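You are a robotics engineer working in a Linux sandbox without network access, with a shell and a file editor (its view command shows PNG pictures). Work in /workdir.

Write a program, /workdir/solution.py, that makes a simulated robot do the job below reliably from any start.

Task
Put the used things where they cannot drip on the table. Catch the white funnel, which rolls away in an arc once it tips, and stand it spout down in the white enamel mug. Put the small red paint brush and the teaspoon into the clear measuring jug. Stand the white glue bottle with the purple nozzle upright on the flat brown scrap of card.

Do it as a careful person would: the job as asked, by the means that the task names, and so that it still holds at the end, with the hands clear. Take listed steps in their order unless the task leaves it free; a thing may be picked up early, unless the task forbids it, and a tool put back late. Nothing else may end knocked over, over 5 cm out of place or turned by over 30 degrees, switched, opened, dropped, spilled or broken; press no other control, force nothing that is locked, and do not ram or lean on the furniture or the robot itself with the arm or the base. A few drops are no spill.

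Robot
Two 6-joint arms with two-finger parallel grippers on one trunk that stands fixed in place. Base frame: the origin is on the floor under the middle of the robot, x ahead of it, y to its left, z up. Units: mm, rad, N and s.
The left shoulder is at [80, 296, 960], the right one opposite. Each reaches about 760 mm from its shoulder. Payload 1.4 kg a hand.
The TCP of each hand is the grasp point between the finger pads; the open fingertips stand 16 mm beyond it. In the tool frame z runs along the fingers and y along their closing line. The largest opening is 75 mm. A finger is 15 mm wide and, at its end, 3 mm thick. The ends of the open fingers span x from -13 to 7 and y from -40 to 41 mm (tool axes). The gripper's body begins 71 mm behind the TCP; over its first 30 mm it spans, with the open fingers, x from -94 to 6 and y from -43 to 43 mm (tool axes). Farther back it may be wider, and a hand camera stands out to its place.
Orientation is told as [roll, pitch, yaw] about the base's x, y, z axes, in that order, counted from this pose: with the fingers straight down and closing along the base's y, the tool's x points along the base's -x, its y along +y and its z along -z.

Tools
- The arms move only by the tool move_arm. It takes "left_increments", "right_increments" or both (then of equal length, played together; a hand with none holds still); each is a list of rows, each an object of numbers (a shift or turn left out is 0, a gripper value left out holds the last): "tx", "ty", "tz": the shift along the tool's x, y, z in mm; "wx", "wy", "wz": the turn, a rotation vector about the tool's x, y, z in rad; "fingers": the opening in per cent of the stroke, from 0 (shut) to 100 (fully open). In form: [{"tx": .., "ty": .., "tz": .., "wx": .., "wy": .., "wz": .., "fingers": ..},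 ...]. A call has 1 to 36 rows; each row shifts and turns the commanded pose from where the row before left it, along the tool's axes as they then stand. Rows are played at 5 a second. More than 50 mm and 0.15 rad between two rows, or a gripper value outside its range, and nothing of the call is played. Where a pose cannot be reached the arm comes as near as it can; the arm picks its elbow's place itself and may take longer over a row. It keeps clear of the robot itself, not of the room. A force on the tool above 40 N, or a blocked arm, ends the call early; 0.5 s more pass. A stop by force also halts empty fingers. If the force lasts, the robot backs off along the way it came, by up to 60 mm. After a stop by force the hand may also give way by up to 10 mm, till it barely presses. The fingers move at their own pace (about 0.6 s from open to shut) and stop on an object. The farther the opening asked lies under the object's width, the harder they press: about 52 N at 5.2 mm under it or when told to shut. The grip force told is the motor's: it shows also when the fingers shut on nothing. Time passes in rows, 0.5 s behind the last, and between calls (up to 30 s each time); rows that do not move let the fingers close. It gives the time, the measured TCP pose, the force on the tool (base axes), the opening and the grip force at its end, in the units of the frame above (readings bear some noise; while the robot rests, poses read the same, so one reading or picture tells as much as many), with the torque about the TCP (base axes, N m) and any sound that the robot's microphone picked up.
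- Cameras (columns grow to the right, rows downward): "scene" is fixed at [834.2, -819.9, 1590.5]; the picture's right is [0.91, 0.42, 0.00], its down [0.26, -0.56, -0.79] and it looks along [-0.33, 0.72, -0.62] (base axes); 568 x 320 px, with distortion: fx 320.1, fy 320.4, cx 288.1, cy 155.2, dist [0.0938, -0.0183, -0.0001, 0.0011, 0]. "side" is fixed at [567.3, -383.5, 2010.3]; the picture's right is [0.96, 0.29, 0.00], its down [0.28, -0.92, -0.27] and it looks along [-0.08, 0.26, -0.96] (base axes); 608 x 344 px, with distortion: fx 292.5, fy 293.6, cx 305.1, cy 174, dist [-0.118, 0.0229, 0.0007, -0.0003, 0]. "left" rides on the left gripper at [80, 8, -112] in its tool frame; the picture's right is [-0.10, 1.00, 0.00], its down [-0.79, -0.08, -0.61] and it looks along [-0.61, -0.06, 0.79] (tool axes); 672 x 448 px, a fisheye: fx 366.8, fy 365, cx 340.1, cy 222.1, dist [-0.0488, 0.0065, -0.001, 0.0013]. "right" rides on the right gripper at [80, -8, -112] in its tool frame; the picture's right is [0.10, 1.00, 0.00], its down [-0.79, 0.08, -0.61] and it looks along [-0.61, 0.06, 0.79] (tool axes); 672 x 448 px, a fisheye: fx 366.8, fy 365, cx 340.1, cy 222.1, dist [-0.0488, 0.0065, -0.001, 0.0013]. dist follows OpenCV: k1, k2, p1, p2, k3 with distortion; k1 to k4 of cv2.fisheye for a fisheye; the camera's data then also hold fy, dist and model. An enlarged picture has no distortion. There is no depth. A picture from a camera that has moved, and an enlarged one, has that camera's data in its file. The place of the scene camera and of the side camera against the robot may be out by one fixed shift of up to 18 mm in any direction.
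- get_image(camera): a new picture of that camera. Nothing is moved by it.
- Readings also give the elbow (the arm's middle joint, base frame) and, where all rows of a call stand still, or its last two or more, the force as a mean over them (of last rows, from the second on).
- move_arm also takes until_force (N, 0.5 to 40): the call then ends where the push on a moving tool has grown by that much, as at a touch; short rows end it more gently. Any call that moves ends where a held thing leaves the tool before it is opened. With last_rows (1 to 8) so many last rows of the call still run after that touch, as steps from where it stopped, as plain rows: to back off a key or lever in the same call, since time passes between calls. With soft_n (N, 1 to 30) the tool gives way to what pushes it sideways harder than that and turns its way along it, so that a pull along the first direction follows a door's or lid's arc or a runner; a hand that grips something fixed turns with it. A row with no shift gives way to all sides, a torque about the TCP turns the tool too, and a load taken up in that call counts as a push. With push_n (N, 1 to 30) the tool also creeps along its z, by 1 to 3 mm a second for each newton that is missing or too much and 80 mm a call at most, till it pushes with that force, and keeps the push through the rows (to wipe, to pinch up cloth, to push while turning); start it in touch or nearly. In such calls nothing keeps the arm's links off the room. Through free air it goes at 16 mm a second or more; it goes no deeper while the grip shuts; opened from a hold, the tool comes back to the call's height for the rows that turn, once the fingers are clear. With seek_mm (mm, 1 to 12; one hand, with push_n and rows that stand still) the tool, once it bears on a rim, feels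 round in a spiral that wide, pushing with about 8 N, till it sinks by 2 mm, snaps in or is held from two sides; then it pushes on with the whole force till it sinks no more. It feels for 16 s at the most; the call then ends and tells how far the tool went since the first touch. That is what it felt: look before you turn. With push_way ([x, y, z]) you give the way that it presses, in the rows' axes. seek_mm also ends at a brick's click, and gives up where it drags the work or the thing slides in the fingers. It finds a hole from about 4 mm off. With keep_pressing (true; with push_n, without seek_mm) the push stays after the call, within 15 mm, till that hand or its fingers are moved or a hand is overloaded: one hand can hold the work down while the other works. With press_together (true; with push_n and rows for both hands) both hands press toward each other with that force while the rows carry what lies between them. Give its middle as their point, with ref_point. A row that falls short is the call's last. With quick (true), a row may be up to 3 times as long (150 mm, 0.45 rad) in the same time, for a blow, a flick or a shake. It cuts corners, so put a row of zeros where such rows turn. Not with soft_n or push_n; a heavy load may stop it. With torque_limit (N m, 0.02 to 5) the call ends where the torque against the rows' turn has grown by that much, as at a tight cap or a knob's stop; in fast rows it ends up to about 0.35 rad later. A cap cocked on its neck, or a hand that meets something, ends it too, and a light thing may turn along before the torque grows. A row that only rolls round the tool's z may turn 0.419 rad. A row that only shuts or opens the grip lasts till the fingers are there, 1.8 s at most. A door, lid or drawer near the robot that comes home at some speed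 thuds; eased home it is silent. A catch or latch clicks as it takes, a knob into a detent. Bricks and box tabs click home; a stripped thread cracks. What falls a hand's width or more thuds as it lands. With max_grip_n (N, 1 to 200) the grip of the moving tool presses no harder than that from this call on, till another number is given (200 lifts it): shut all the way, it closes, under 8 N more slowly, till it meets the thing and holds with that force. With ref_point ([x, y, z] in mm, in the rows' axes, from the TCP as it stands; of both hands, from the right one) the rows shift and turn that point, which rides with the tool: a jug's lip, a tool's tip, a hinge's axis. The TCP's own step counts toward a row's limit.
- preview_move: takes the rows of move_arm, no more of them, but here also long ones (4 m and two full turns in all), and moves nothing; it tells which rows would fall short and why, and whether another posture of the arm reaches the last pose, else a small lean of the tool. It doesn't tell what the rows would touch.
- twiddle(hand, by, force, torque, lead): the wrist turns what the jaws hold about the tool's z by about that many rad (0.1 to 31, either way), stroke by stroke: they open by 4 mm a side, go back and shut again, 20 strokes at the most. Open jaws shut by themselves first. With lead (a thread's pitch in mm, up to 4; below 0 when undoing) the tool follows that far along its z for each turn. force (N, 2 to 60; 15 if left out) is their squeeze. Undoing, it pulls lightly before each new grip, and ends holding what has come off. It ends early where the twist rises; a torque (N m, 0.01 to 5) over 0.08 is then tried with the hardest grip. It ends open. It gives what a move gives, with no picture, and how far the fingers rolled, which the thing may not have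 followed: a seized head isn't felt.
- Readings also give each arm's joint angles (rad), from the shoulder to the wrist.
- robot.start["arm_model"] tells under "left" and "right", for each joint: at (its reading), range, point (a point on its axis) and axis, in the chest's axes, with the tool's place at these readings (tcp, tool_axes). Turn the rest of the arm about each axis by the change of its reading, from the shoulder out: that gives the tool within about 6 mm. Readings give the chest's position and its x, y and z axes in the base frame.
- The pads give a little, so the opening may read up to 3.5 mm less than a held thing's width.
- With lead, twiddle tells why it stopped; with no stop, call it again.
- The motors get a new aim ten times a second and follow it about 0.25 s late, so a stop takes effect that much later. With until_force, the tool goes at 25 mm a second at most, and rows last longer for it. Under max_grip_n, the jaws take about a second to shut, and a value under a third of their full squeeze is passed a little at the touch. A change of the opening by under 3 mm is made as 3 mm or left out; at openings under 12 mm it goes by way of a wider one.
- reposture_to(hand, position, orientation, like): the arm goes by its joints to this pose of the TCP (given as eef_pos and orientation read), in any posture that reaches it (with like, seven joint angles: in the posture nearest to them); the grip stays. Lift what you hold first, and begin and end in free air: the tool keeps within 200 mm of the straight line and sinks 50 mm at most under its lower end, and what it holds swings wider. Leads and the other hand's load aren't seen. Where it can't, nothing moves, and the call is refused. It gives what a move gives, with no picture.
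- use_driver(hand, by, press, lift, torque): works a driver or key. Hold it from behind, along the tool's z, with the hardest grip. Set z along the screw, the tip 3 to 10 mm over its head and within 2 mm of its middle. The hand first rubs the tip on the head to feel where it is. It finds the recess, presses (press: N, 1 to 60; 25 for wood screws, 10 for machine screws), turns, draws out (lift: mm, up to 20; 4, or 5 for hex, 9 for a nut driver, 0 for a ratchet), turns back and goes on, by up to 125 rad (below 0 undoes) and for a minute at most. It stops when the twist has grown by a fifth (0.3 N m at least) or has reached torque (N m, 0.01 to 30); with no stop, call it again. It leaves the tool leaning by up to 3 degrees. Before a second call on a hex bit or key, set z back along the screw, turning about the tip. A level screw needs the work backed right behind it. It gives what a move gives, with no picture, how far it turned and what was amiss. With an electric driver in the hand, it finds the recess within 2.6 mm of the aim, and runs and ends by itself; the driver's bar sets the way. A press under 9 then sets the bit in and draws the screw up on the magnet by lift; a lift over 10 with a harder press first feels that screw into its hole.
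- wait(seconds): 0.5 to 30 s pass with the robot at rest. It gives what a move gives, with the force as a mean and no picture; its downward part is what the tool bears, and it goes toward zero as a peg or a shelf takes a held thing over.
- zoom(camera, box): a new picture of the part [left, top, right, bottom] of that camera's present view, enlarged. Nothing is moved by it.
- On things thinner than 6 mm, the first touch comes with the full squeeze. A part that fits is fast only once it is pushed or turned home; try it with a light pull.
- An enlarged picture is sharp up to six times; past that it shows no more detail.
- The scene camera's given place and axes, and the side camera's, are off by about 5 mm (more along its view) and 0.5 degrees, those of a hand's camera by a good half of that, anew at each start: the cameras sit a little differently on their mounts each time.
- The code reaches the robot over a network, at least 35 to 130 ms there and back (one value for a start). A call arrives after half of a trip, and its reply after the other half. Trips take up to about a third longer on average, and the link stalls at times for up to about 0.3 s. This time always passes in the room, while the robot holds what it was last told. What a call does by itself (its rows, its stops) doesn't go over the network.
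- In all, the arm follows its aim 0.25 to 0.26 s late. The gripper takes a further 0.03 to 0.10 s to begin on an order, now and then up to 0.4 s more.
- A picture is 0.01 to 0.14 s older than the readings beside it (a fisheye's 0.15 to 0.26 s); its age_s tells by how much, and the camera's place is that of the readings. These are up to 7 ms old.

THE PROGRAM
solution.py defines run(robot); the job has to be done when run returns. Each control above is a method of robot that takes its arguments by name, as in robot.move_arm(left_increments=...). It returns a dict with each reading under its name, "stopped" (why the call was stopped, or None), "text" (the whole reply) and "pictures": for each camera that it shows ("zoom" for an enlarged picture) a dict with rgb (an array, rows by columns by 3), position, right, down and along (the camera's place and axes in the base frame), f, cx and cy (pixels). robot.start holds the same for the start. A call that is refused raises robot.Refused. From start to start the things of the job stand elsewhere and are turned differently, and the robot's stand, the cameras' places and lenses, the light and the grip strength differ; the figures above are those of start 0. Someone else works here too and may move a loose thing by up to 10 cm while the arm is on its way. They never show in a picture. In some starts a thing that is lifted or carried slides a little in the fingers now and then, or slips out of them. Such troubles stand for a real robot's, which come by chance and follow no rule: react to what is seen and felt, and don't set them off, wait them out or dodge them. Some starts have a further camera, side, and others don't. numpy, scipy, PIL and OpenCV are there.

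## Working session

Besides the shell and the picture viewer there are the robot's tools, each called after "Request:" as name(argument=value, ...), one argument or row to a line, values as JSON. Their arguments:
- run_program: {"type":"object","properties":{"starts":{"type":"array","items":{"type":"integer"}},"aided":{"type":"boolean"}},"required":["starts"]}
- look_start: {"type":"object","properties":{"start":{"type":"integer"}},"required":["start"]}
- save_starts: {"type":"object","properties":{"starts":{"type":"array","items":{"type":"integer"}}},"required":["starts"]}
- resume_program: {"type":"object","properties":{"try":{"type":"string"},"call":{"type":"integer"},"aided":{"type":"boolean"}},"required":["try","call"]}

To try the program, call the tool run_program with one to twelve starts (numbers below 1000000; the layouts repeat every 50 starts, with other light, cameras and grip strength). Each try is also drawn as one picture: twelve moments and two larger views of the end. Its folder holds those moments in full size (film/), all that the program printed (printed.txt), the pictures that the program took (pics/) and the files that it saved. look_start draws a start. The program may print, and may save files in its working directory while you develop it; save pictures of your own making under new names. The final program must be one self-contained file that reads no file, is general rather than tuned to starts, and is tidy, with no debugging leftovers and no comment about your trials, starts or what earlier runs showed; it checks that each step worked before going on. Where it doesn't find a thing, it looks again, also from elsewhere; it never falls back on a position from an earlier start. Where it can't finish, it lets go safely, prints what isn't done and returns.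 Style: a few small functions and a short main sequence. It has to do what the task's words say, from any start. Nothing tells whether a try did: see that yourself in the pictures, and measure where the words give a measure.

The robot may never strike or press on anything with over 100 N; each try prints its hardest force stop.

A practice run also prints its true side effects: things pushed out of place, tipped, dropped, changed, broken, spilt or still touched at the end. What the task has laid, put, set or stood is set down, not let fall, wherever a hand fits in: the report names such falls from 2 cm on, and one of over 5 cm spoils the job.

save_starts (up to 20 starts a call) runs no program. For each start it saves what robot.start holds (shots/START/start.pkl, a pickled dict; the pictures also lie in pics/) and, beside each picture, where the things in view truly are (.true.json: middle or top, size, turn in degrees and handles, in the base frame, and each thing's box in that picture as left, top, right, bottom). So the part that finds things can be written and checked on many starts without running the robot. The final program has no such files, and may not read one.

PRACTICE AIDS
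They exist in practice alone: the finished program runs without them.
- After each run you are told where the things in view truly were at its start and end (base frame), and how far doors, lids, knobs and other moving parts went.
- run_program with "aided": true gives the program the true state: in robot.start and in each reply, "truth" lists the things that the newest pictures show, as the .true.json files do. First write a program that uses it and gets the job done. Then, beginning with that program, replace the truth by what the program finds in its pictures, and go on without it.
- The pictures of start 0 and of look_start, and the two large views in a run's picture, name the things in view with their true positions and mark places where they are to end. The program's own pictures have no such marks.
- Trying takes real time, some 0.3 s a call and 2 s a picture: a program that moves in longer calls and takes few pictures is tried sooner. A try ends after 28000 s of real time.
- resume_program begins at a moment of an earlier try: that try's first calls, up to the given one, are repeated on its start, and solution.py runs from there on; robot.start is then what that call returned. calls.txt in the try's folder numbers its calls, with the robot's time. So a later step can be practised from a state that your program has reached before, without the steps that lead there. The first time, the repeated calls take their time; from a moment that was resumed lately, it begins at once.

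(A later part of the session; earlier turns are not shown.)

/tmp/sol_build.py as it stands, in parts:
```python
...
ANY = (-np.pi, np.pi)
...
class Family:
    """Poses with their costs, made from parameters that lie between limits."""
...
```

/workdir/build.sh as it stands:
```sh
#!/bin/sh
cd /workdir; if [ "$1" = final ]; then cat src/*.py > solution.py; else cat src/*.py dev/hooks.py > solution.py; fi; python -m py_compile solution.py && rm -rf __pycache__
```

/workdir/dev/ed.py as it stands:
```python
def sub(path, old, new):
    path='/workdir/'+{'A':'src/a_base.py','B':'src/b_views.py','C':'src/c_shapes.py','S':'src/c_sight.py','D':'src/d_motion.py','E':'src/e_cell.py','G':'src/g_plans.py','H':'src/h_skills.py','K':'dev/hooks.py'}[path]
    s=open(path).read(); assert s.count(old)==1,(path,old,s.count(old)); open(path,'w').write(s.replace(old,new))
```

View /workdir/dev/my.png

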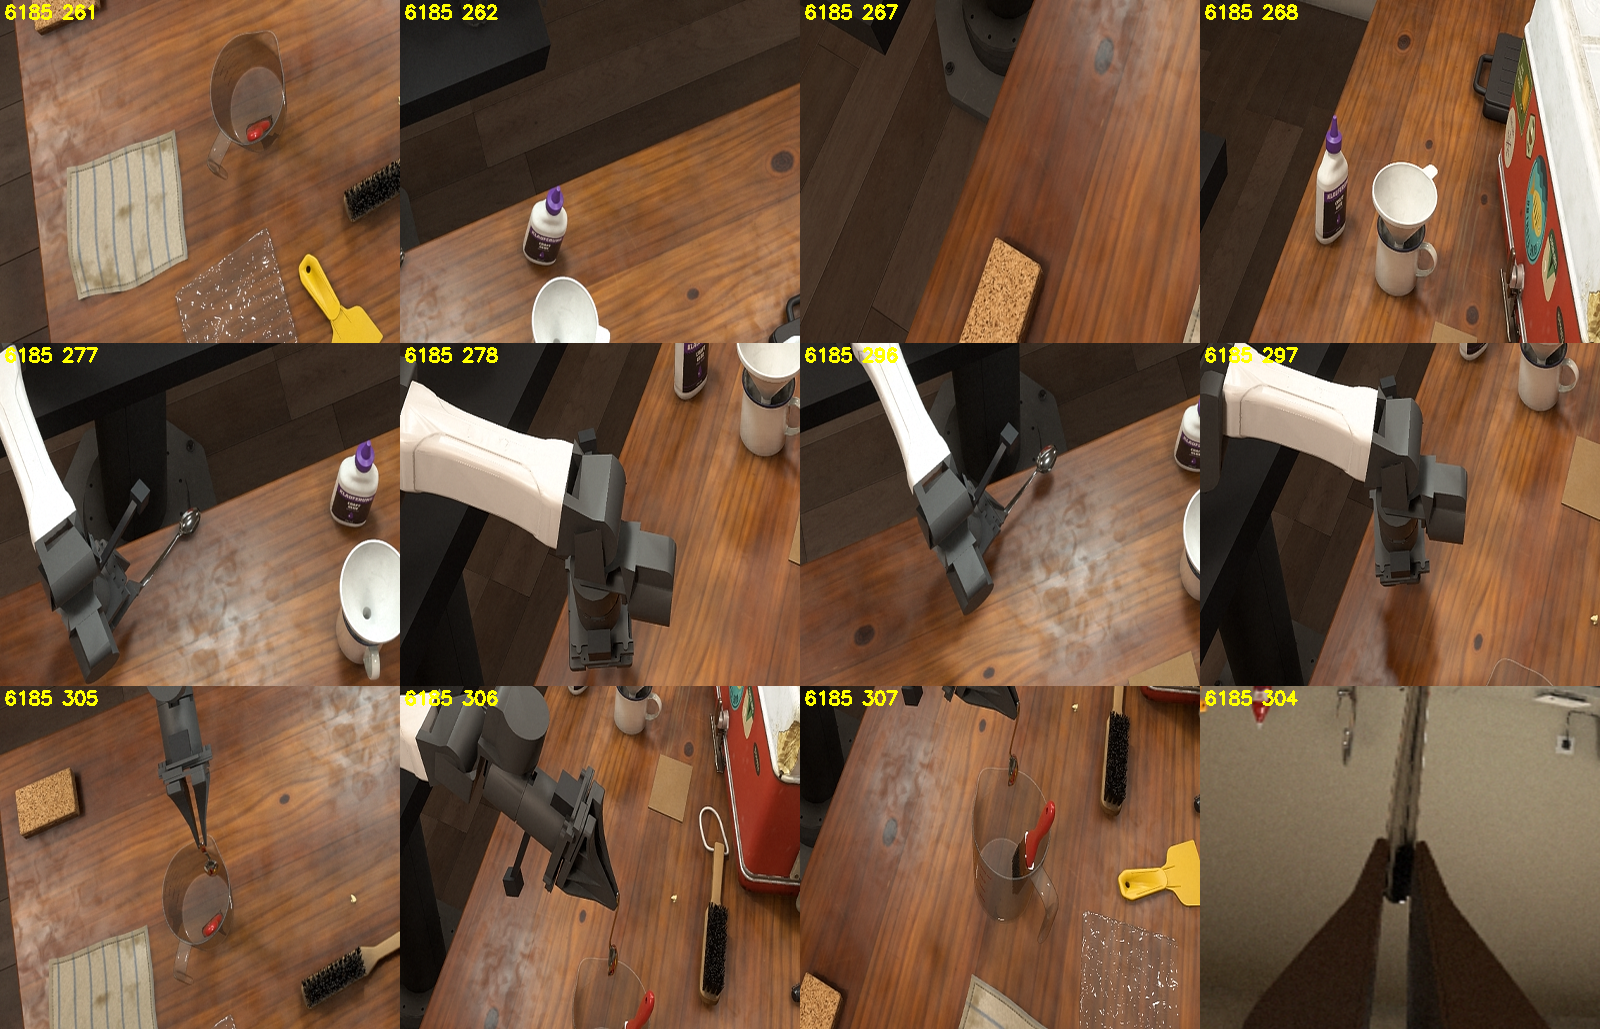

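```bash
cd /workdir; cat src/c_shapes.py; cat dev/hooks.py; cat dev/t_spoonstat.py; cat runs/070_start6190/printed.txt; cat runs/070_start6184/printed.txt
```

```text
# ---------------------------------------------------------------- shapes of the things

# Weights for the logs of red, green and blue that make a part stand out from the table.
WHITE, PALE, STEEL, DARK, RED, PURPLE, TAN, SHADE, GLINT = np.array([
    [-4, 3.5, 2.5], [-7, 3, 4], [-12, 3, 5], [-7, -3, 0], [7, -9, 3], [1, -4, 4], [-8, 12, 0.5], [-15, 5, 0], [-17, 0, 22]])


def marks(points, normals, colour, line=False):
    """Rows of point, outward normal, colour weights, and whether the part shows as a line instead of an edge."""
    return np.hstack([points, normals / norm(normals)[:, None], np.tile([*colour, line], (len(points), 1))])


def lathe(colour, *rows, pitch=5.0):
    """Marks on a body with oval sections, from rows of z, half sizes along x and y, and x of the middle."""
    rows = np.array([(*row, row[1], 0) if len(row) == 2 else (*row, 0)[:4] for row in rows], float)
    lengths = np.r_[0, np.cumsum(norm(np.diff(rows[:, :3], axis=0)))]
    fine = np.array([np.interp(np.arange(0, lengths[-1], 0.1), lengths, column) for column in rows.T]).T
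    fine = gaussian_filter1d(fine, 5, axis=0, mode="nearest")
    slope = np.gradient(fine, axis=0)
    bend = abs(np.gradient(np.unwrap(np.arctan2(slope[:, 0], slope[:, 2]))))
    index = np.unique(np.cumsum(norm(slope[:, :3]) / pitch + bend / 0.25).astype(int), return_index=True)[1]
    rings = []
    for (z, a, b, x), (dz, da, db, dx) in zip(fine[index], slope[index]):
        angle = np.linspace(0, 2 * np.pi, max(24, 4 * int(1.5 * max(a, b) / pitch)), endpoint=False)
        c, s = np.cos(angle), np.sin(angle)
        reach = np.hypot(a * c, b * s)
        rings.append(marks(vec(x + a * a * c / reach, b * b * s / reach, z),
                           vec(c * dz, s * dz, -(a * da * c * c + b * db * s * s) / reach - dx * c), colour))
    return np.vstack(rings)


def wire(colour, path, radius):
    """Marks on a wire along a path; one of no thickness shows as a line."""
    along = np.gradient(path, axis=0)
    first = np.cross(along, [0.3, 0.7, 0.65])
    first, second = (v / norm(v)[:, None] for v in (first, np.cross(along, first)))
    normals = np.vstack([np.cos(a) * first + np.sin(a) * second for a in np.arange(24) * np.pi / 12])
    return marks(np.tile(path, (24, 1)) + radius * normals, normals, colour, radius == 0)


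def arc(radius, z, start=-np.pi, end=np.pi, beak=0):
    angle = np.arange(start, end, 5 / radius)
    radius = radius + beak * np.exp(-((angle - np.pi) / 0.3) ** 2)
    return vec(radius * np.cos(angle), radius * np.sin(angle), z)


def strap(*corners):
    """A path in the x-z plane."""
    lengths = np.r_[0, np.cumsum(norm(np.diff(corners, axis=0)))]
    x, z = (np.interp(np.arange(0, lengths[-1], 5), lengths, column) for column in np.transpose(corners))
    return vec(x, 0, z)


def moved(pose, part):
    return np.hstack([apply(pose, part[:, :3]), part[:, 3:6] @ pose[:3, :3].T, part[:, 6:]])


def sheet(y, z, x):
    """Marks on the outside of the rim of a tan rectangle with these half sizes."""
    rim = wire(TAN, strap((0, z), (y, z), (y, -z), (-y, -z), (-y, z), (0, z)), 1)
    return moved(shift(x) @ turn("z", np.pi / 2), rim[(rim[:, :3] * rim[:, 3:6]).sum(1) > 2])


def thinned(points, pitch):
    return points[np.unique(np.round(points[:, :3] / pitch), axis=0, return_index=True)[1]]


# Each thing's z is its long axis, pointing up when it stands; handles and the funnel's tab point along x.
FLAT = turn("y", -np.pi / 2)
PARTS = {
    "funnel": [lathe(WHITE, (0, 4), (0, 6.5), (52, 8.8), (116, 56), (117, 57.5), (125, 57.5), (125, 54)),
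               moved(shift(z=124) @ inv(FLAT), lathe(WHITE, (59, 1, 11), (73, 1, 11), (77, 1, 7), (77, 0.5, 1)))],
    "mug": [lathe(WHITE, (0, 36), (0, 39), (4, 41), (74, 42)), lathe(PALE, (76, 44), (79, 44), (80, 43), (80, 40)),
            wire(WHITE, strap((43, 25), (57, 28), (67, 38), (70, 48), (67, 58), (57, 68), (43, 71)), 6)],
    "jug": [lathe(SHADE, (5, 50), (140, 59.5)), wire(GLINT, arc(47, 3), 0), wire(GLINT, arc(58, 144, -2.6, 2.6), 0),
            np.vstack([wire(GLINT, arc(58, 144, 2.6, 3.7, 13), 0),
                       wire(GLINT, strap((62, 131), (75, 131), (86, 127), (94, 117), (97, 100), (95, 35)), 8)])],
    "bottle": [lathe(PURPLE, (132, 14.5), (149, 14.5), (151, 7.5), (175, 3.5), (175, 1)),
               lathe(PALE, (0, 28, 16), (0, 31, 19), (4, 34, 22), (100, 34, 22), (128, 15, 14), (131, 13))],
    "brush": [lathe(STEEL, (1, 1, 2), (1, 5, 20), (40, 7, 21), (73, 7, 21)),
              lathe(RED, (80, 6.5, 20), (106, 5.5, 9), (122, 5.5, 9), (152, 5.5, 12.5), (168, 4.5, 11.5), (178, 1, 2))],
    "spoon": [lathe(STEEL, (0, 1, 2, 2), (8, 4, 10.5), (24, 6.5, 15, -1), (38, 5, 10.5), (46, 2, 3.5, 3),
                    (62, 1.7, 2.3, 4.5), (100, 1.7, 3.8, -1), (132, 1.7, 4.8, -5), (140, 1, 2, -5.5), pitch=4)],
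    "card": [sheet(39, 59, 0)],
    "block": [sheet(30, 54, 29)],  # the cork sanding block, which is only in the way
}
MARKS = {name: np.vstack(parts) for name, parts in PARTS.items()}
HELD_SPOON = marks(*np.hsplit(MARKS["spoon"][:, :6], 2), DARK)  # lifted, it mirrors the table and shows by its darkness
SHAPES = {name: thinned(rows[:, :3], 4) for name, rows in MARKS.items()}
SPARSE = {name: thinned(points, np.sqrt(len(points)) / 3.3) for name, points in SHAPES.items()}
# The ways a thing can rest on the table, each with the height at which its section is easiest to spot.
RESTS = {"funnel": [(shift(z=125) @ turn("x", np.pi), 4), (shift(55, 0, 5.5) @ turn("y", -1.155), 30)],
         "bottle": [(shift(), 140), (shift(88, 0, 21) @ FLAT @ turn("z", np.pi / 2), 21)],
         "spoon": [(shift(70, 0, 7) @ FLAT, 6), (shift(70, 0, 3) @ turn("y", -1.5) @ turn("z", np.pi), 9)],
         "brush": [(shift(88, 0, 6.5) @ FLAT, 6)], "card": [(shift(z=2) @ FLAT, 2)],
         "block": [(FLAT, 29)], "mug": [(shift(), 78)], "jug": [(shift(), 147)]}

# ================= development hooks (not part of the final program)
import pickle as _pk, time as _tm, traceback as _tb
_LOGF=open('log.txt','w'); _N=[0]; _CELL=[None]; _TRUTH={}; _T0=_tm.time()
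_NAMES={'funnel':'funnel','mug':'enamel mug','jug':'measuring jug','bottle':'glue bottle','brush':'paint brush','spoon':'teaspoon','card':'scrap card'}
def _fmt(x):
    if isinstance(x,np.ndarray): return '['+' '.join('%.1f'%v if abs(v)<100 else '%.0f'%v for v in x.ravel())+']'
    if isinstance(x,float): return '%.2f'%x
    return str(x)
def LOG(*a):
    c=_CELL[0]; t=max(x.reply['t'] for x in c.arms.values()) if c else 0
    print('%4.0f %4.0f'%(t,_tm.time()-_T0),*map(_fmt,a),file=_LOGF,flush=True)
def _centre(name,pose):
    p=SHAPES[name]; return apply(pose,((p.min(0)+p.max(0))/2)[None])[0]
def _vs(name,pose):
    t=_TRUTH.get(_NAMES[name])
    if not t: return ''
    return 'err '+_fmt(_centre(name,pose)-np.array(t['centre']))+' true tilt %s yaw %s low %.0f'%(t['tilt'],t['yaw'],t['foot_top_z'][0]-880)
class _Robot:
    def __init__(s,r): s._r=r; s.start=r.start; s.Refused=r.Refused
    def __getattr__(s,k):
        f=getattr(s._r,k)
        def g(**kw):
            r=f(**kw); t=r.get('truth') if k in('zoom','get_image') else None
            if t: _TRUTH.update({x['name']:x for x in (t['things'] if isinstance(t,dict) else t)})
            if k=='move_arm':
                for key in r:
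                    if 'sound' in key or 'heard' in key: LOG('   SOUND',key,r[key])
            return r
        return g
def _dump(views,tag):
    c=_CELL[0]; _N[0]+=1
    vs=[{**{k:v for k,v in x.__dict__.items() if k not in('cues','rgb','clear')},'jpg':cv2.imencode('.jpg',x.rgb,[1,96,cv2.IMWRITE_JPEG_SAMPLING_FACTOR,cv2.IMWRITE_JPEG_SAMPLING_FACTOR_444])[1],'png':cv2.imencode('.png',np.clip(x.clear,0,FAR).astype(np.uint16))[1]} for x in views]
    _pk.dump(dict(tag=tag,views=vs,truth=dict(_TRUTH),things=dict(c.things),done=set(c.done),built=None if c.built is None else np.packbits(c.built),arms={h:dict(pose=a.pose(),joints=a.joints(),offset=a.offset,mount=a.mount,thing=a.thing,hold=a.hold,width=a.width()) for h,a in c.arms.items()}),open('look%03d.pkl'%_N[0],'wb'))
def _wrap(owner,key,after=None,before=None):
    f=getattr(owner,key) if isinstance(owner,type) else owner[key]
    def g(*a,**k):
        m=before(*a,**k) if before else None
        try: r=f(*a,**k)
        except Trouble as e:
            if not getattr(e,'told',0): LOG('!! TROUBLE in',key,':',e); e.told=1
            raise
        if after: after(m,r,*a,**k)
        return r
    if isinstance(owner,type): setattr(owner,key,g)
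    else: owner[key]=g
_G=globals()
_wrap(Cell,'__init__',lambda m,r,c,robot:_CELL.__setitem__(0,c))
def _a_look(m,r,c,*a):
    tag=[f.name for f in _tb.extract_stack() if f.name not in('g','_a_look','<lambda>')][-2:]
    _dump(r,tag); LOG('  look',_N[0],*tag,len(r),*[('%s %s'%(h[0],_fmt(x.pose()[:3,3]-forward(h,x.joints())[:3,3])) if v.charted else h[0]+' --') for (h,x),v in zip(c.arms.items(),r)])
_wrap(Cell,'look',_a_look,lambda *a:_TRUTH.clear())
def _a_built(m,r,c):
    if _TEST.get('only') and not _TEST.get('seen'):
        _TEST['seen']=1
        for n in PARTS:
            if n!='block': c.locate(n,r)
        if 'funnel' not in _TEST['only'] and 'mug' in c.things:
            _TEST['ghost']=apply(c.things['mug']@shift(z=7),SHAPES['funnel']); c.fixtures=np.vstack([c.fixtures,_TEST['ghost']])
    _dump(r,['survey']); LOG('survey dumped',_N[0],len(r),'uncharted',len(r)-len(charted(r)))
_wrap(Cell,'survey',_a_built)
_LAST=[]
_wrap(_G,'fit_resting',lambda m,r,*a:_LAST.append(r))
def _b_loc(c,n,v,*a): _LAST.clear(); return c.things.get(n)
def _a_loc(old,r,c,n,v,*a):
    if not r: return LOG('   locate',n,'UNSEEN',*[float(f.match) for f in _LAST[:1]],'best %.2f'%max(f.match for f in _LAST))
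    ms=[f.match for f in _LAST if f.pose is c.things[n]]; far=[f.match for f in _LAST if norm(middle(n,f.pose)-middle(n,c.things[n]))>25]
    LOG('   locate',n,float(ms[0]),'first %.2f false %.2f'%(_LAST[0].match,max(far,default=0)) if len(_LAST)>1 else '','moved %.1f'%norm(middle(n,old)-middle(n,c.things[n])) if old is not None else middle(n,c.things[n]),_vs(n,c.things[n]))
_wrap(Cell,'locate',_a_loc,_b_loc)
_FITS=[]
_wrap(_G,'fit',lambda m,r,*a,**k:_FITS.append(r))
def _b_hold(a,v): _FITS.clear(); return a.hold
def _a_hold(old,r,a,v):
    c=_CELL[0]
    d=to_six(inv(a.hold)@old); LOG('   hold',a.thing,'w',float(a.width()),'m',' '.join('%.2f'%f.match for f in _FITS),'change',d[:3],np.degrees(d[3:]),_vs(a.thing,c.where(a.thing)),'est tilt %.0f'%np.degrees(np.arccos(np.clip(c.where(a.thing)[2,2],-1,1))))
_wrap(_G,'check_hold',_a_hold,_b_hold)
_wrap(_G,'displacement',lambda m,r,n,p,v,*x:(LOG('   displ',*[x.camera for x in v][:3],float(_FITS[-2].match),float(_FITS[-1].match),r.pose[:3,3]),_FITS.clear()))
def _a_plan(m,r,c,*a):
    if r.merit>-np.inf: LOG(' plan',r.name,r.arm.hand,r.grip.make.__name__,r.goal.base or r.goal.rise,float(r.merit),'tool z',(c.where(r.name)@r.hold)[:3,2],(frame(c,r.goal)@r.down@r.hold)[:3,2],'down',(frame(c,r.goal)@r.down)[:3,3],(frame(c,r.goal)@r.down)[:3,2])
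_wrap(_G,'plan',_a_plan)
_wrap(Arm,'reach',lambda m,r,a,goal,*x:LOG('    reach',a.hand[0],goal[:3,3]-a.pose()[:3,3],'gap %.1f'%gap(goal,a.pose()),'bias',np.degrees(a.aimed_joints()-a.joints())))
_wrap(Arm,'fingers',lambda m,r,a,o:LOG('    fingers',a.hand[0],o,float(a.width())))
_wrap(Arm,'heed'); _wrap(Space,'route',lambda m,r,*a:LOG('    route',len(r)))
for _k in ('rake','take','pick_up','give_up','put_down','carry','set_down','hand_over','let_go','deliver','choose'):
    _wrap(_G,_k,None,lambda *a,_k=_k,**k:LOG(_k.upper(),*[x for x in a if isinstance(x,str)],*[(x.arm.hand,x.grip.make.__name__,x.goal.base) for x in a if isinstance(x,Plan)]))
def _a_in(m,r,c,n,*x,**k): LOG('IN_PLACE',n,r,'unknown') if n not in c.things else LOG('IN_PLACE',n,r,'best %.2f'%max([f.match for f in _FITS if f.pose is c.things[n]] or [0]),_vs(n,c.things[n]),'est tilt %.0f'%np.degrees(np.arccos(np.clip(c.things[n][2,2],-1,1))))
_wrap(_G,'in_place',_a_in,lambda *a,**k:_FITS.clear())
_run=run
import os as _os, json as _js
_TEST=_js.load(open('/workdir/dev/test.json')).get(_os.getcwd().split('start')[-1],{}) if _os.path.exists('/workdir/dev/test.json') else {}
_send=Arm.send
def _ENDX(a,rows):
    p=a.command
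    for r in rows: p=p@from_six([r.get(k,0) for k in ('tx','ty','tz','wx','wy','wz')])
    return p[0,3]
def _drop_send(a,rows,end):
    d=_TEST.get('drop')
    if d and a.thing==d[0] and a.grip.make.__name__==d[1] and len(rows)>8 and 'carry' in [f.name for f in _tb.extract_stack()] and (len(d)<4 or _ENDX(a,rows)>d[3]):
        _TEST.pop('drop'); k=int(len(rows)*d[2]); _send(a,rows[:k]+[{'fingers':70}],end); LOG('FORCED DROP at',a.pose()[:3,3])
        a.command=read_pose(a.reply,a.hand); raise Trouble('forced drop')
    return _send(a,rows,end)
Arm.send=_drop_send
def run(robot):
    LOG(str(_TEST))
    if _TEST.get('only'):
        for n in list(HOME):
            if n not in _TEST['only']: HOME.pop(n)
    if 'left' not in robot.start.get('pictures',{}):
        robot.start['pictures']={}
        for c in ('left','right','scene','side'):
            try: robot.start['pictures'].update(robot.get_image(camera=c)['pictures'])
            except robot.Refused: pass
    if _TEST.get('noside'): robot.start['pictures'].pop('side',None)
    try: _run(_Robot(robot))
    except BaseException: LOG(_tb.format_exc()); raise
    import resource; LOG('END rss MB',resource.getrusage(0).ru_maxrss//1024)
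from lib import *
import re
R=[]
for f in sorted(glob.glob('/workdir/runs/*/log.txt')):
    run=f.split('/')[-2]
    if int(run[:3])<22: continue
    L=open(f).read().split('\n'); name=None; tt=None
    for i,l in enumerate(L):
        m=re.search(r'PICK_UP (\w+)',l)
        if m: name=m[1]
        m=re.search(r'locate spoon .* true tilt (\d+)',l)
        if m: tt=int(m[1])
        if 'TAKE' in l: jug="'jug'" in l
        m=re.search(r'fingers (\w) 0 (\S+)',l)
        if m and name=='spoon' and 'reach' in L[i-1]:
            w=float(m[2]); out='?'; n=None; w2=-1; gapz=float(re.search(r'reach \w \[(.*?)\]',L[i-1])[1].split()[2])
            for k in L[i+1:i+70]:
                q=re.search(r' look (\d+)',k)
                if q and n is None: n=int(q[1])
                q=re.search(r'hold spoon w (\S+)',k)
                if q and w2<0: w2=float(q[1])
                if 'FORCED' in k: out='forced'; break
                if 'missed' in k: out='miss'; n=None; break
                if 'left the tool' in k or 'no longer held' in k: out='slip' if w2>0 else 'liftslip'; break
                if 'LET_GO' in k: out='ok'; break
            st=lean=depth=np.nan; face=0
            if n and w2>0:
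                d=pickle.load(open('/workdir/runs/%s/look%03d.pkl'%(run,n),'rb')); a=[a for a in d['arms'].values() if a['thing']=='spoon']
                if a:
                    H=a[0]['hold']; tip=apply(H,vec(0,0,[13]))[0]; st=tip[2]; lean=np.degrees(np.arcsin(-H[2,2])); face=int(np.sign(-H[0,2]))
            R.append((run,tt,jug,w,w2,out,st,lean,face,gapz))
import collections
for key,fn in (('rest tilt',lambda r:'up' if r[1]<9 else 'tilted %d'%(r[1]//6*6)),('to jug',lambda r:r[2]),('station',lambda r:r[6]//5*5 if r[6]==r[6] else -1),('width',lambda r:round(r[3])),('face,jug',lambda r:(r[8],r[2]))):
    T=collections.defaultdict(collections.Counter)
    for r in R: T[fn(r)][r[5]]+=1
    print(key)
    for k in sorted(T): print('  ',k,dict(T[k]))
for r in R:
    if r[5] in('slip','liftslip','miss'): print(*[round(x,1) if isinstance(x,float) else x for x in r])
deliver funnel - the funnel has moved
deliver spoon - the right arm stopped: stopped in row 10 (right hand): the held thing left the tool; the commanded pose is now the measured one
deliver spoon - the right arm stopped: stopped in row 4 (right hand): the held thing left the tool; the commanded pose is now the measured one
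deliver spoon - the fingers missed the spoon
deliver spoon - the right arm stopped: stopped in row 7 (right hand): the held thing left the tool; the commanded pose is now the measured one
deliver spoon - the fingers missed the spoon
deliver spoon - the fingers missed the spoon
deliver spoon - the right arm stopped: stopped in row 1 (right hand): the force on the tool passed its limit at 40 N (the readings are from after the stop); the commanded pose is now the measured one
deliver spoon - the right arm stopped: stopped in row 7 (right hand): the held thing left the tool; the commanded pose is now the measured one
deliver spoon - the fingers missed the spoon
Not done: the spoon is not in its place.
deliver spoon - the spoon has moved
deliver spoon - the right arm stopped: stopped in row 6 (right hand): the held thing left the tool; the commanded pose is now the measured one
deliver spoon - the right arm stopped: stopped in row 7 (right hand): the held thing left the tool; the commanded pose is now the measured one
deliver spoon - the right arm stopped: stopped in row 8 (right hand): the held thing left the tool; the commanded pose is now the measured one
```

```bash
cd /workdir/runs; for d in 0[3-7]*; do f=$d/printed.txt; [ -s $f ] || continue; s=$(grep -E "left the tool|no longer held|missed|force on the tool|Not done" $f | sed -E 's/^(deliver|give_up|put_down) ([a-z]+) - .*(row [0-9]+).*left the tool.*/\2:slip(\3)/; s/^(deliver|give_up|put_down) ([a-z]+) - .*no longer held.*/\2:lost/; s/^(deliver|give_up|put_down) ([a-z]+) - .*missed.*/\2:miss/; s/^(deliver|give_up|put_down) ([a-z]+) - .*force on the tool.*/\2:FORCE/' | tr '\n' ' '); [ -n "$s" ] && echo "$d $s"; done; ls -d 0[3-7]* | wc -l
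```

```text
030_start226 g brush - the right arm stopped: stopped in row 9 (right hand): the held thing left the tool; the commanded pose is now the measured one 
030_start236 g spoon - the right arm stopped: stopped in row 7 (right hand): the held thing left the tool; the commanded pose is now the measured one 
030_start242 g spoon - the right arm stopped: stopped in row 27 (right hand): the held thing left the tool; the commanded pose is now the measured one Not done: the spoon is not in its place. 
030_start245 g brush - the right arm stopped: stopped in row 7 (right hand): the held thing left the tool; the commanded pose is now the measured one g spoon - the right arm stopped: stopped in row 6 (right hand): the held thing left the tool; the commanded pose is now the measured one g spoon - the fingers missed the spoon 
031_start242 Not done: the spoon is not in its place. 
033_start251 g spoon - the right arm stopped: stopped in row 7 (right hand): the held thing left the tool; the commanded pose is now the measured one g spoon - the right arm stopped: stopped in row 10 (right hand): the held thing left the tool; the commanded pose is now the measured one g spoon - the left arm stopped: stopped in row 3 (left hand): the held thing left the tool; the commanded pose is now the measured one 
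033_start257 g spoon - the fingers missed the spoon g spoon - the fingers missed the spoon Not done: the funnel is not in its place. 
034_start6116 brush:slip(row 4) Not done: the spoon is not in its place. 
034_start6117 brush:miss brush:slip(row 7) bottle:FORCE bottle:FORCE bottle:FORCE bottle:FORCE bottle:FORCE bottle:FORCE bottle:FORCE bottle:FORCE Not done: the bottle is not in its place. 
034_start6118 spoon:lost spoon:slip(row 1) bottle:slip(row 7) 
038_start311 g spoon - the fingers missed the spoon g spoon - the right arm stopped: stopped in row 2 (right hand): the held thing left the tool; the commanded pose is now the measured one 
038_start328 g brush - the right arm stopped: stopped in row 7 (right hand): the held thing left the tool; the commanded pose is now the measured one g spoon - the fingers missed the spoon g spoon - the right arm stopped: stopped in row 3 (right hand): the held thing left the tool; the commanded pose is now the measured one Not done: the bottle is not in its place. 
038_start339 g bottle - the left arm stopped: stopped in row 7 (left hand): the held thing left the tool; the commanded pose is now the measured one 
046_start328 g spoon - the right arm stopped: stopped in row 7 (right hand): the held thing left the tool; the commanded pose is now the measured one g spoon - the right arm stopped: stopped in row 12 (right hand): the held thing left the tool; the commanded pose is now the measured one g spoon - the right arm stopped: stopped in row 7 (right hand): the held thing left the tool; the commanded pose is now the measured one 
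046_start388 g brush - the right arm stopped: stopped in row 6 (right hand): the held thing left the tool; the commanded pose is now the measured one g spoon - the right arm stopped: stopped in row 7 (right hand): the held thing left the tool; the commanded pose is now the measured one 
046_start6117 g brush - the fingers missed the brush 
047_start6121 spoon:miss 
047_start6122 spoon:slip(row 8) spoon:slip(row 18) 
047_start6124 spoon:slip(row 20) Not done: the spoon is not in its place. 
049_start6124 {'stopped': 'stopped in row 20 (right hand): the held thing left the tool; the commanded pose is now the measured one', 't': 370.5, 'right_eef_pos': [494.0, -186.7, 960.9], 'right_orientation': [0.107, -0.581, -1.197], 'right_force': [0.2, 0.6, 0.4], 'right_ft_torque': [0.01, 0.01, 0.01], 'right_grip_width': 0.0, 'right_grasp_force': 38.9, 'right_joint angles': [0.377, 0.592, 0.0, 1.15, 1.274, 2.149, 1.504], 'right_elbow': [215.1, -238.9, 1179.2], "right joints allow a turn about the tool's z of": [0.524, -3.665]} 
050_start6126 deliver bottle - the left arm stopped: stopped (left hand): the held thing left the tool; the commanded pose is now the measured one 
052_start6139 brush:slip(row 8) brush:slip(row 7) deliver bottle - the left arm stopped: stopped (left hand): the held thing left the tool; the commanded pose is now the measured one 
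056_start6145 spoon:slip(row 15) 
056_start6146 spoon:slip(row 12) 
056_start6147 spoon:slip(row 1) 
058_start6148 spoon:slip(row 6) 
058_start6153 spoon:slip(row 12) 
059_start6157 spoon:slip(row 8) spoon:slip(row 7) spoon:FORCE Not done: the spoon is not in its place. 
059_start6158 spoon:slip(row 8) 
059_start6159 spoon:slip(row 9) spoon:slip(row 7) spoon:slip(row 18) deliver bottle - the left arm stopped: stopped (left hand): the held thing left the tool; the commanded pose is now the measured one 
063_start6163 spoon:miss 
063_start6164 spoon:slip(row 7) spoon:miss spoon:slip(row 7) 
064_start6168 spoon:slip(row 1) 
064_start6169 brush:slip(row 7) 
064_start6171 funnel:slip(row 1) funnel:lost Not done: the funnel is not in its place. 
065_start6171 stopped in row 1 (right hand): the held thing left the tool; the commanded pose is now the measured one 
066_start6171 l stopped in row 1 (left hand): the force on the tool changed by as much as was asked; the commanded pose now lies on the row's line, as far along as the tool got | R [339.4, -281.8, 1003.7] [0.0, 0.094, 0.014] [-0.3, 0.3, 0.3] [-0.02, 0.02, 0.01] | L [305.9, 302.8, 1000.1] [1.5, -0.7, 0.5] l stopped in row 1 (left hand): the force on the tool changed by as much as was asked; the commanded pose now lies on the row's line, as far along as the tool got | R [339.6, -282.2, 1003.8] [0.0, 0.094, 0.014] [0.1, 0.1, -0.2] [-0.01, 0.0, -0.05] | L [304.3, 303.0, 998.9] [-3.6, -0.9, -1.8] l stopped in row 1 (left hand): the force on the tool changed by as much as was asked; the commanded pose now lies on the row's line, as far along as the tool got | R [339.6, -282.1, 1003.8] [0.0, 0.094, 0.014] [-0.2, -0.2, 0.8] [-0.01, -0.02, -0.01] | L [304.5, 302.8, 998.8] [-0.5, 1.2, -0.4] 
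067_start6171 g funnel - the right arm stopped: stopped in row 1 (right hand): the held thing left the tool; the commanded pose is now the measured one g spoon - the fingers missed the spoon g spoon - the fingers missed the spoon 
069_start6182 spoon:miss 
070_start6184 spoon:slip(row 6) spoon:slip(row 7) spoon:slip(row 8) 
070_start6190 spoon:slip(row 10) spoon:slip(row 4) spoon:miss spoon:slip(row 7) spoon:miss spoon:miss spoon:FORCE spoon:slip(row 7) spoon:miss Not done: the spoon is not in its place. 
125
```

```bash
cd /workdir/dev; export OMP_NUM_THREADS=1; python t_spoonstat.py; cat t_plan.py
```

```text
rest tilt
   tilted 12 {'ok': 9, 'liftslip': 1, 'slip': 3, 'miss': 2}
   tilted 174 {'ok': 5, 'miss': 1}
   tilted 18 {'ok': 12, 'slip': 1, 'miss': 1}
   up {'ok': 77, 'slip': 9, 'liftslip': 7, 'forced': 1, 'miss': 3}
to jug
   False {'ok': 48, 'liftslip': 4, 'slip': 2, 'miss': 2}
   True {'ok': 55, 'slip': 11, 'liftslip': 4, 'miss': 5, 'forced': 1}
station
   -1 {'liftslip': 8, 'miss': 7}
   95.0 {'ok': 4}
   100.0 {'ok': 16, 'slip': 1}
   105.0 {'ok': 8}
   110.0 {'ok': 9, 'slip': 2}
   115.0 {'ok': 27, 'slip': 2}
   120.0 {'ok': 39, 'slip': 8, 'forced': 1}
width
   0 {'miss': 5}
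   1 {'ok': 1, 'slip': 1, 'miss': 1}
   2 {'ok': 4}
   6 {'ok': 7}
   7 {'ok': 30, 'liftslip': 5, 'slip': 2}
   8 {'ok': 61, 'slip': 10, 'liftslip': 3, 'forced': 1}
   27 {'miss': 1}
face,jug
   (-1, False) {'ok': 1}
   (-1, True) {'ok': 4}
   (0, False) {'liftslip': 4, 'miss': 2}
   (0, True) {'liftslip': 4, 'miss': 5}
   (1, False) {'ok': 47, 'slip': 2}
   (1, True) {'ok': 51, 'slip': 11, 'forced': 1}
022_start119 0 True 8.0 8.0 slip 120.3 28.6 1 -4.1
022_start121 0 True 7.8 7.8 slip 118.6 3.2 1 -4.3
025_start123 5 True 8.0 -1 liftslip nan nan 0 -5.6
025_start123 13 False 7.4 -1 liftslip nan nan 0 -4.7
027_start138 5 False 6.7 6.7 slip 100.9 -0.2 1 -2.9
027_start138 13 True 7.5 7.5 slip 121.9 18.8 1 -4.1
028_start148 5 True 6.7 -1 liftslip nan nan 0 -4.0
029_start201 0 False 7.4 7.4 slip 110.6 23.1 1 -5.6
029_start213 5 True 7.6 7.6 slip 114.2 13.7 1 -4.7
030_start236 0 False 6.9 -1 liftslip nan nan 0 -5.8
030_start242 13 True 1.2 0.9 slip 119.2 12.7 1 -4.6
030_start245 0 True 7.7 7.7 slip 120.2 6.4 1 -5.6
030_start245 176 True 27.1 -1 miss nan nan 0 -5.8
033_start251 5 True 7.8 7.8 slip 121.2 22.7 1 -5.6
033_start251 18 True 8.2 8.2 slip 120.4 13.8 1 -6.3
033_start251 5 False 7.4 -1 liftslip nan nan 0 -5.3
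033_start257 0 False 0.0 -1 miss nan nan 0 -5.7
033_start257 13 False 0.0 -1 miss nan nan 0 -6.0
038_start311 13 True 1.0 -1 miss nan nan 0 -3.4
038_start311 13 True 7.6 7.6 slip 120.6 10.1 1 -2.0
038_start328 5 True 0.0 -1 miss nan nan 0 -4.0
038_start328 5 True 7.7 -1 liftslip nan nan 0 -4.1
046_start328 0 False 6.7 -1 liftslip nan nan 0 -3.7
046_start328 5 True 7.7 7.7 slip 121.1 12.8 1 -3.4
046_start328 0 True 7.9 7.9 slip 120.1 10.2 1 -3.8
046_start388 0 True 8.2 -1 liftslip nan nan 0 -6.6
067_start6171 5 True 0.0 -1 miss nan nan 0 -1.9
067_start6171 18 True 0.0 -1 miss nan nan 0 -1.6
from lib import *
def put(a,q,w=75):
    T=forward(a.hand,q); a.command=T; a.reply=dict(a.reply); a.reply[a.hand+'_eef_pos']=T[:3,3]; a.reply[a.hand+'_orientation']=Rotation.from_matrix((T@DOWN)[:3,:3]).as_euler('xyz'); a.reply[a.hand+'_grip_width']=w
def fake(s):
    r=types.SimpleNamespace(start=pickle.load(open(f'/workdir/shots/{s}/start.pkl','rb')))
    cell=Cell(r); cell.fixtures=np.zeros((0,3))
    for n in NAMES: cell.things[n]=true_pose(s,n)@RESTS[n][0][0]
    cell.edge=cell.things['card'][0,3]-347
    for a in cell.arms.values(): put(a,mirrored(a.hand,PARKED))
    return cell
def play(cell,name):
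    o=[]
    for k in range(5):
        try: j=choose(cell,name)
        except Trouble: return o+['FAIL']
        a=j.arm; H=j.hold; side=np.arctan2(-H[1,2],-H[0,2])
        o.append('%s%s>%s %.0f'%(a.hand[0],j.grip.make.__name__[3:6],j.goal.base or ('tab' if j.goal.rise else 'air'),j.merit)+(' s%.2f h%.0f'%(side,H[2,3]) if name in('spoon','brush') else '')+(' z%.0f'%j.down[2,3] if j.goal.base=='jug' else ''))
        D=frame(cell,j.goal)@j.down; T=cell.where(name)@H
        o.append('b%.2f/%.2f'%(inverse(a.hand,np.array([T,T@BACK,lifted(cell,T)]))[:,2].min()-CRANK,inverse(a.hand,np.array([D@H,frame(cell,j.goal)@j.above@H]))[:,2].min()-CRANK))
        if not j.goal.rise:
            a.thing,a.hold,a.grip=name,H,j.grip; put(a,inverse(a.hand,D@H),16); p=plan(cell,cell.other(a),name,RIM,GOALS[name]); o.append('rim %.0f'%p.merit)
            a.thing=a.grip=None; put(a,mirrored(a.hand,PARKED))
            if p.merit==-np.inf: return o+['FAIL']
            j=p; D=frame(cell,j.goal)@j.down
        cell.things[name]=D
        if j.goal is GOALS[name]:
            if name=='brush':
                z=D[:3,2]; az=np.arctan2(z[1],z[0]); off=(j.down[:2,3]@[np.cos(az),np.sin(az)]); cell.things[name]=shift(*D[:2,3],885)@stood(0,0,0,az,np.arctan2(51-off,140),0); o.append('az%.1f o%.0f'%(az,off))
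            cell.done.add(name); return o
        cell.laid[name].append(middle(name,D))
    return o+['FAIL']
if __name__=='__main__':
  names=sys.argv[3].split(',') if len(sys.argv)>3 else list(HOME); move=len(sys.argv)>4
  for s in range(int(sys.argv[1]),int(sys.argv[2])):
    cell=fake(s); o=[]; rng=np.random.default_rng(s)
    for n in HOME:
        if n in names:
            if move:
                for _ in range(50):
                    a=rng.uniform(0,6.3); P=shift(80*np.cos(a),80*np.sin(a))@cell.things[n]
                    if min(cKDTree(apply(cell.things[m],SHAPES[m])[:,:2]).query(apply(P,SHAPES[n])[:,:2])[0].min() for m in NAMES if m!=n)>15: cell.things[n]=P; break
            o.append(n[:3]+': '+' '.join(play(cell,n)))
        elif n=='funnel': cell.things[n]=cell.things['mug']@shift(z=5)
    print(s,' | '.join(o),flush=True)
```

```bash
cd /workdir/dev; export OMP_NUM_THREADS=1; cat lib.py | head -30; ls /workdir/shots | wc -l; time python t_plan.py 0 25 brush,spoon | sed 's/ b[0-9.]*\/[0-9.]*//g' > /tmp/p_a.txt &
cd /workdir/dev; export OMP_NUM_THREADS=1; python t_plan.py 25 50 brush,spoon | sed 's/ b[0-9.]*\/[0-9.]*//g' > /tmp/p_b.txt; wait; cat /tmp/p_a.txt /tmp/p_b.txt | sed 's/bru:.*|//'
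```

```text
import pickle, json, glob, time, sys, types, os
def build(extra=()):
    src=''.join(open(f).read() for f in sorted(glob.glob('/workdir/src/*.py')))
    m=types.ModuleType('sol'); m.__file__='/tmp/sol_build.py'; open('/tmp/sol_build.py','w').write(src)
    exec(compile(src,'/tmp/sol_build.py','exec'),m.__dict__); sys.modules['sol']=m
    return m
S=build()
globals().update({k:v for k,v in S.__dict__.items() if not k.startswith('__')})
STARTS=[0,2,4,9,11,12,24,25,30,33,38,44]
def mk(d):
    v=object.__new__(S.View); v.__dict__.update(d); v.cues={}
    if 'open' in d: v.clear=v.__dict__.pop('open')*np.float32(3000)
    return v
def load(s,drop_side=False,run=None):
    p=sorted(glob.glob(f'/workdir/runs/{run or "*"}_start{s}/log.pkl'))[-1]
    L=pickle.load(open(p,'rb'))
    r=types.SimpleNamespace(start=L['start'])
    if drop_side: r.start['pictures'].pop('side',None)
    cell=S.Cell(r)
    f=[mk(d) for d in L['fixed'] if d['camera'] in cell.fixed]; v=[mk(d) for d in L['views']]
    return cell,f,v
def truth(s):
    out={}
    for p in glob.glob(f'/workdir/shots/{s%50}/pics/*.true.json'):
        for t in json.load(open(p))['things']: out[t['name']]=t
    return out
OFF={'funnel':10,'enamel mug':16,'measuring jug':14.5}
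NAMES={'funnel':'funnel','mug':'enamel mug','jug':'measuring jug','bottle':'glue bottle','brush':'paint brush','spoon':'teaspoon','card':'scrap card'}
def true_pose(s,name):
    t=truth(s)[NAMES[name]]; y=np.radians(t['yaw']); o=OFF.get(t['name'],0)
65
0  spo: rhan>jug 20 s0.04 h120 z19
1  spo: rhan>tab 20 s-0.05 h127 rhan>jug 26 s-0.00 h126 z11
2  spo: rhan>tab 22 s-0.06 h127 rhan>jug 19 s-0.02 h125 z20
3  spo: rhan>tab 27 s-0.04 h102 rhan>jug 19 s-0.06 h124 z20
4  spo: rhan>tab 28 s0.03 h100 rhan>tab 26 s0.04 h109 rhan>jug 19 s0.06 h123 z18
5  spo: rhan>jug 25 s-0.00 h124 z14
6  spo: lhan>tab 18 s-0.04 h129 rhan>jug 13 s-0.06 h123 z25
7  spo: rhan>tab 25 s0.02 h117 rhan>jug 21 s0.06 h124 z15
8  spo: rhan>tab 27 s-0.04 h102 rhan>jug 1 s-0.03 h122 z36
9  spo: rhan>tab 23 s-0.05 h103 rhan>jug 14 s-0.07 h120 z20
10  spo: rhan>tab 26 s0.03 h112 rhan>jug 15 s0.06 h120 z21
11  spo: rhan>tab 23 s-0.06 h116 rhan>jug 25 s-0.05 h125 z10
12  spo: rhan>tab 27 s-0.02 h119 rhan>jug 5 s-0.06 h124 z25
13  spo: lhan>tab 20 s-0.00 h130 rhan>jug 8 s-0.06 h119 z28
14  spo: rhan>tab 26 s-0.04 h96 rhan>jug 18 s-0.06 h121 z20
15  spo: rhan>jug 23 s-0.00 h126 z16
16  spo: rhan>jug 16 s0.00 h125 z20
17  spo: rhan>tab 27 s0.03 h103 rhan>jug -1 s0.05 h123 z36
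18  spo: rhan>jug 23 s0.02 h124 z17
19  spo: rhan>jug 12 s-0.01 h128 z20
20  spo: rhan>tab 24 s0.04 h113 rhan>jug 13 s0.06 h123 z24
21  spo: rhan>tab 23 s0.05 h91 rhan>jug 16 s0.06 h123 z19
22  spo: rhan>tab 28 s-0.03 h123 rhan>jug 8 s-0.08 h123 z21
23  spo: rhan>tab 26 s-0.05 h95 rhan>jug 17 s-0.06 h124 z20
24  spo: rhan>jug 26 s0.00 h121 z8
25  spo: rhan>jug 26 s-0.00 h127 z8
26  spo: lhan>tab 19 s0.00 h91 rhan>tab 17 s0.06 h100 rhan>tab 12 s0.01 h116 rhan>jug 23 s0.01 h123 z15
27  spo: rhan>tab 27 s-0.06 h124 rhan>jug 19 s-0.06 h124 z19
28  spo: rhan>tab 26 s-0.03 h105 rhan>jug 20 s-0.06 h123 z20
29  spo: rhan>tab 23 s0.06 h113 rhan>jug 15 s0.06 h123 z23
30  spo: rhan>tab 26 s0.03 h103 rhan>jug 20 s0.06 h124 z20
31  spo: rhan>jug 18 s-0.06 h125 z18
32  spo: rhan>tab 26 s-0.06 h117 rhan>jug 18 s-0.06 h121 z19
33  spo: rhan>jug 15 s-0.06 h127 z8
34  spo: rhan>tab 26 s0.03 h116 rhan>jug 19 s0.06 h123 z20
35  spo: rhan>jug 22 s0.02 h125 z19
36  spo: rhan>tab 21 s-0.03 h106 rhan>jug 23 s-0.01 h122 z11
37  spo: rhan>tab 25 s0.05 h94 rhan>jug 17 s0.06 h124 z20
38  spo: rhan>tab 28 s-0.02 h121 rhan>jug 17 s-0.06 h123 z21
39  spo: rhan>jug 21 s-0.00 h117 z19
40  spo: rhan>tab 27 s0.02 h113 rhan>jug 15 s0.06 h123 z21
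41  spo: rhan>tab 23 s-0.05 h91 rhan>tab 27 s-0.03 h99 rhan>jug 18 s-0.06 h123 z20
42  spo: rhan>tab 27 s-0.04 h123 rhan>jug 9 s-0.06 h122 z27
43  spo: rhan>tab 25 s0.06 h113 rhan>jug 19 s0.06 h124 z19
44  spo: rhan>jug 17 s-0.06 h125 z14
45  spo: rhan>tab 19 s0.07 h121 rhan>jug 14 s0.06 h119 z23
46  spo: rhan>tab 28 s0.03 h101 rhan>jug 19 s0.06 h124 z19
47  spo: rhan>tab 27 s-0.03 h119 rhan>jug 16 s-0.06 h123 z20
48  spo: rhan>tab 27 s-0.02 h119 rhan>jug 21 s-0.06 h124 z19
49  spo: rhan>jug 14 s0.00 h127 z20
real	5m39.861s
user	5m35.933s
sys	0m0.615s
```

```bash
cd /workdir/dev; cat ed.py; python - <<'E'
from ed import sub
sub('G','Family(by_handle, (100, 122), (face','Family(by_handle, (96, 108), (face')
sub('G','(-36, 36), (-36, 36), (8, 36), ANY','(-36, 36), (-36, 36), (8, 42), ANY')
E
echo '{"6190":{"only":["spoon"]},"6184":{"only":["spoon"]},"6159":{"only":["spoon"]},"6164":{"only":["spoon"]}}' > test.json; export OMP_NUM_THREADS=1; (python t_plan.py 0 5 brush,spoon > /tmp/p_a.txt & python t_plan.py 5 10 brush,spoon > /tmp/p_b.txt; wait);  cat /tmp/p_a.txt /tmp/p_b.txt | sed 's/ b[0-9.]*\/[0-9.]*//g; s/bru:.*|//'; cd ..; ./build.sh
```

```text
def sub(path, old, new):
    path='/workdir/'+{'A':'src/a_base.py','B':'src/b_views.py','C':'src/c_shapes.py','S':'src/c_sight.py','D':'src/d_motion.py','E':'src/e_cell.py','G':'src/g_plans.py','H':'src/h_skills.py','K':'dev/hooks.py'}[path]
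    s=open(path).read(); assert s.count(old)==1,(path,old,s.count(old)); open(path,'w').write(s.replace(old,new))
0  spo: rhan>tab 28 s0.03 h96 rhan>tab 27 s0.04 h102 rhan>jug 6 s0.08 h111 z21
1  spo: rhan>tab 20 s-0.01 h103 rhan>jug 19 s0.00 h111 z20
2  spo: rhan>tab 22 s0.06 h104 rhan>jug 9 s0.03 h113 z22
3  spo: rhan>tab 26 s-0.04 h110 rhan>jug 14 s-0.06 h110 z20
4  spo: rhan>tab 27 s-0.03 h104 rhan>jug 16 s-0.06 h110 z20
5  spo: rhan>jug 21 s-0.00 h105 z20
6  spo: lhan>tab 9 s-0.06 h117 rhan>jug 13 s-0.06 h109 z19
7  spo: rhan>tab 26 s-0.03 h100 rhan>jug 7 s-0.05 h110 z28
8  spo: rhan>tab 27 s0.05 h98 rhan>jug 14 s0.06 h111 z20
9  spo: rhan>tab 22 s0.01 h99 rhan>tab 12 s0.00 h94 rhan>jug -11 s-0.11 h108 z26
```

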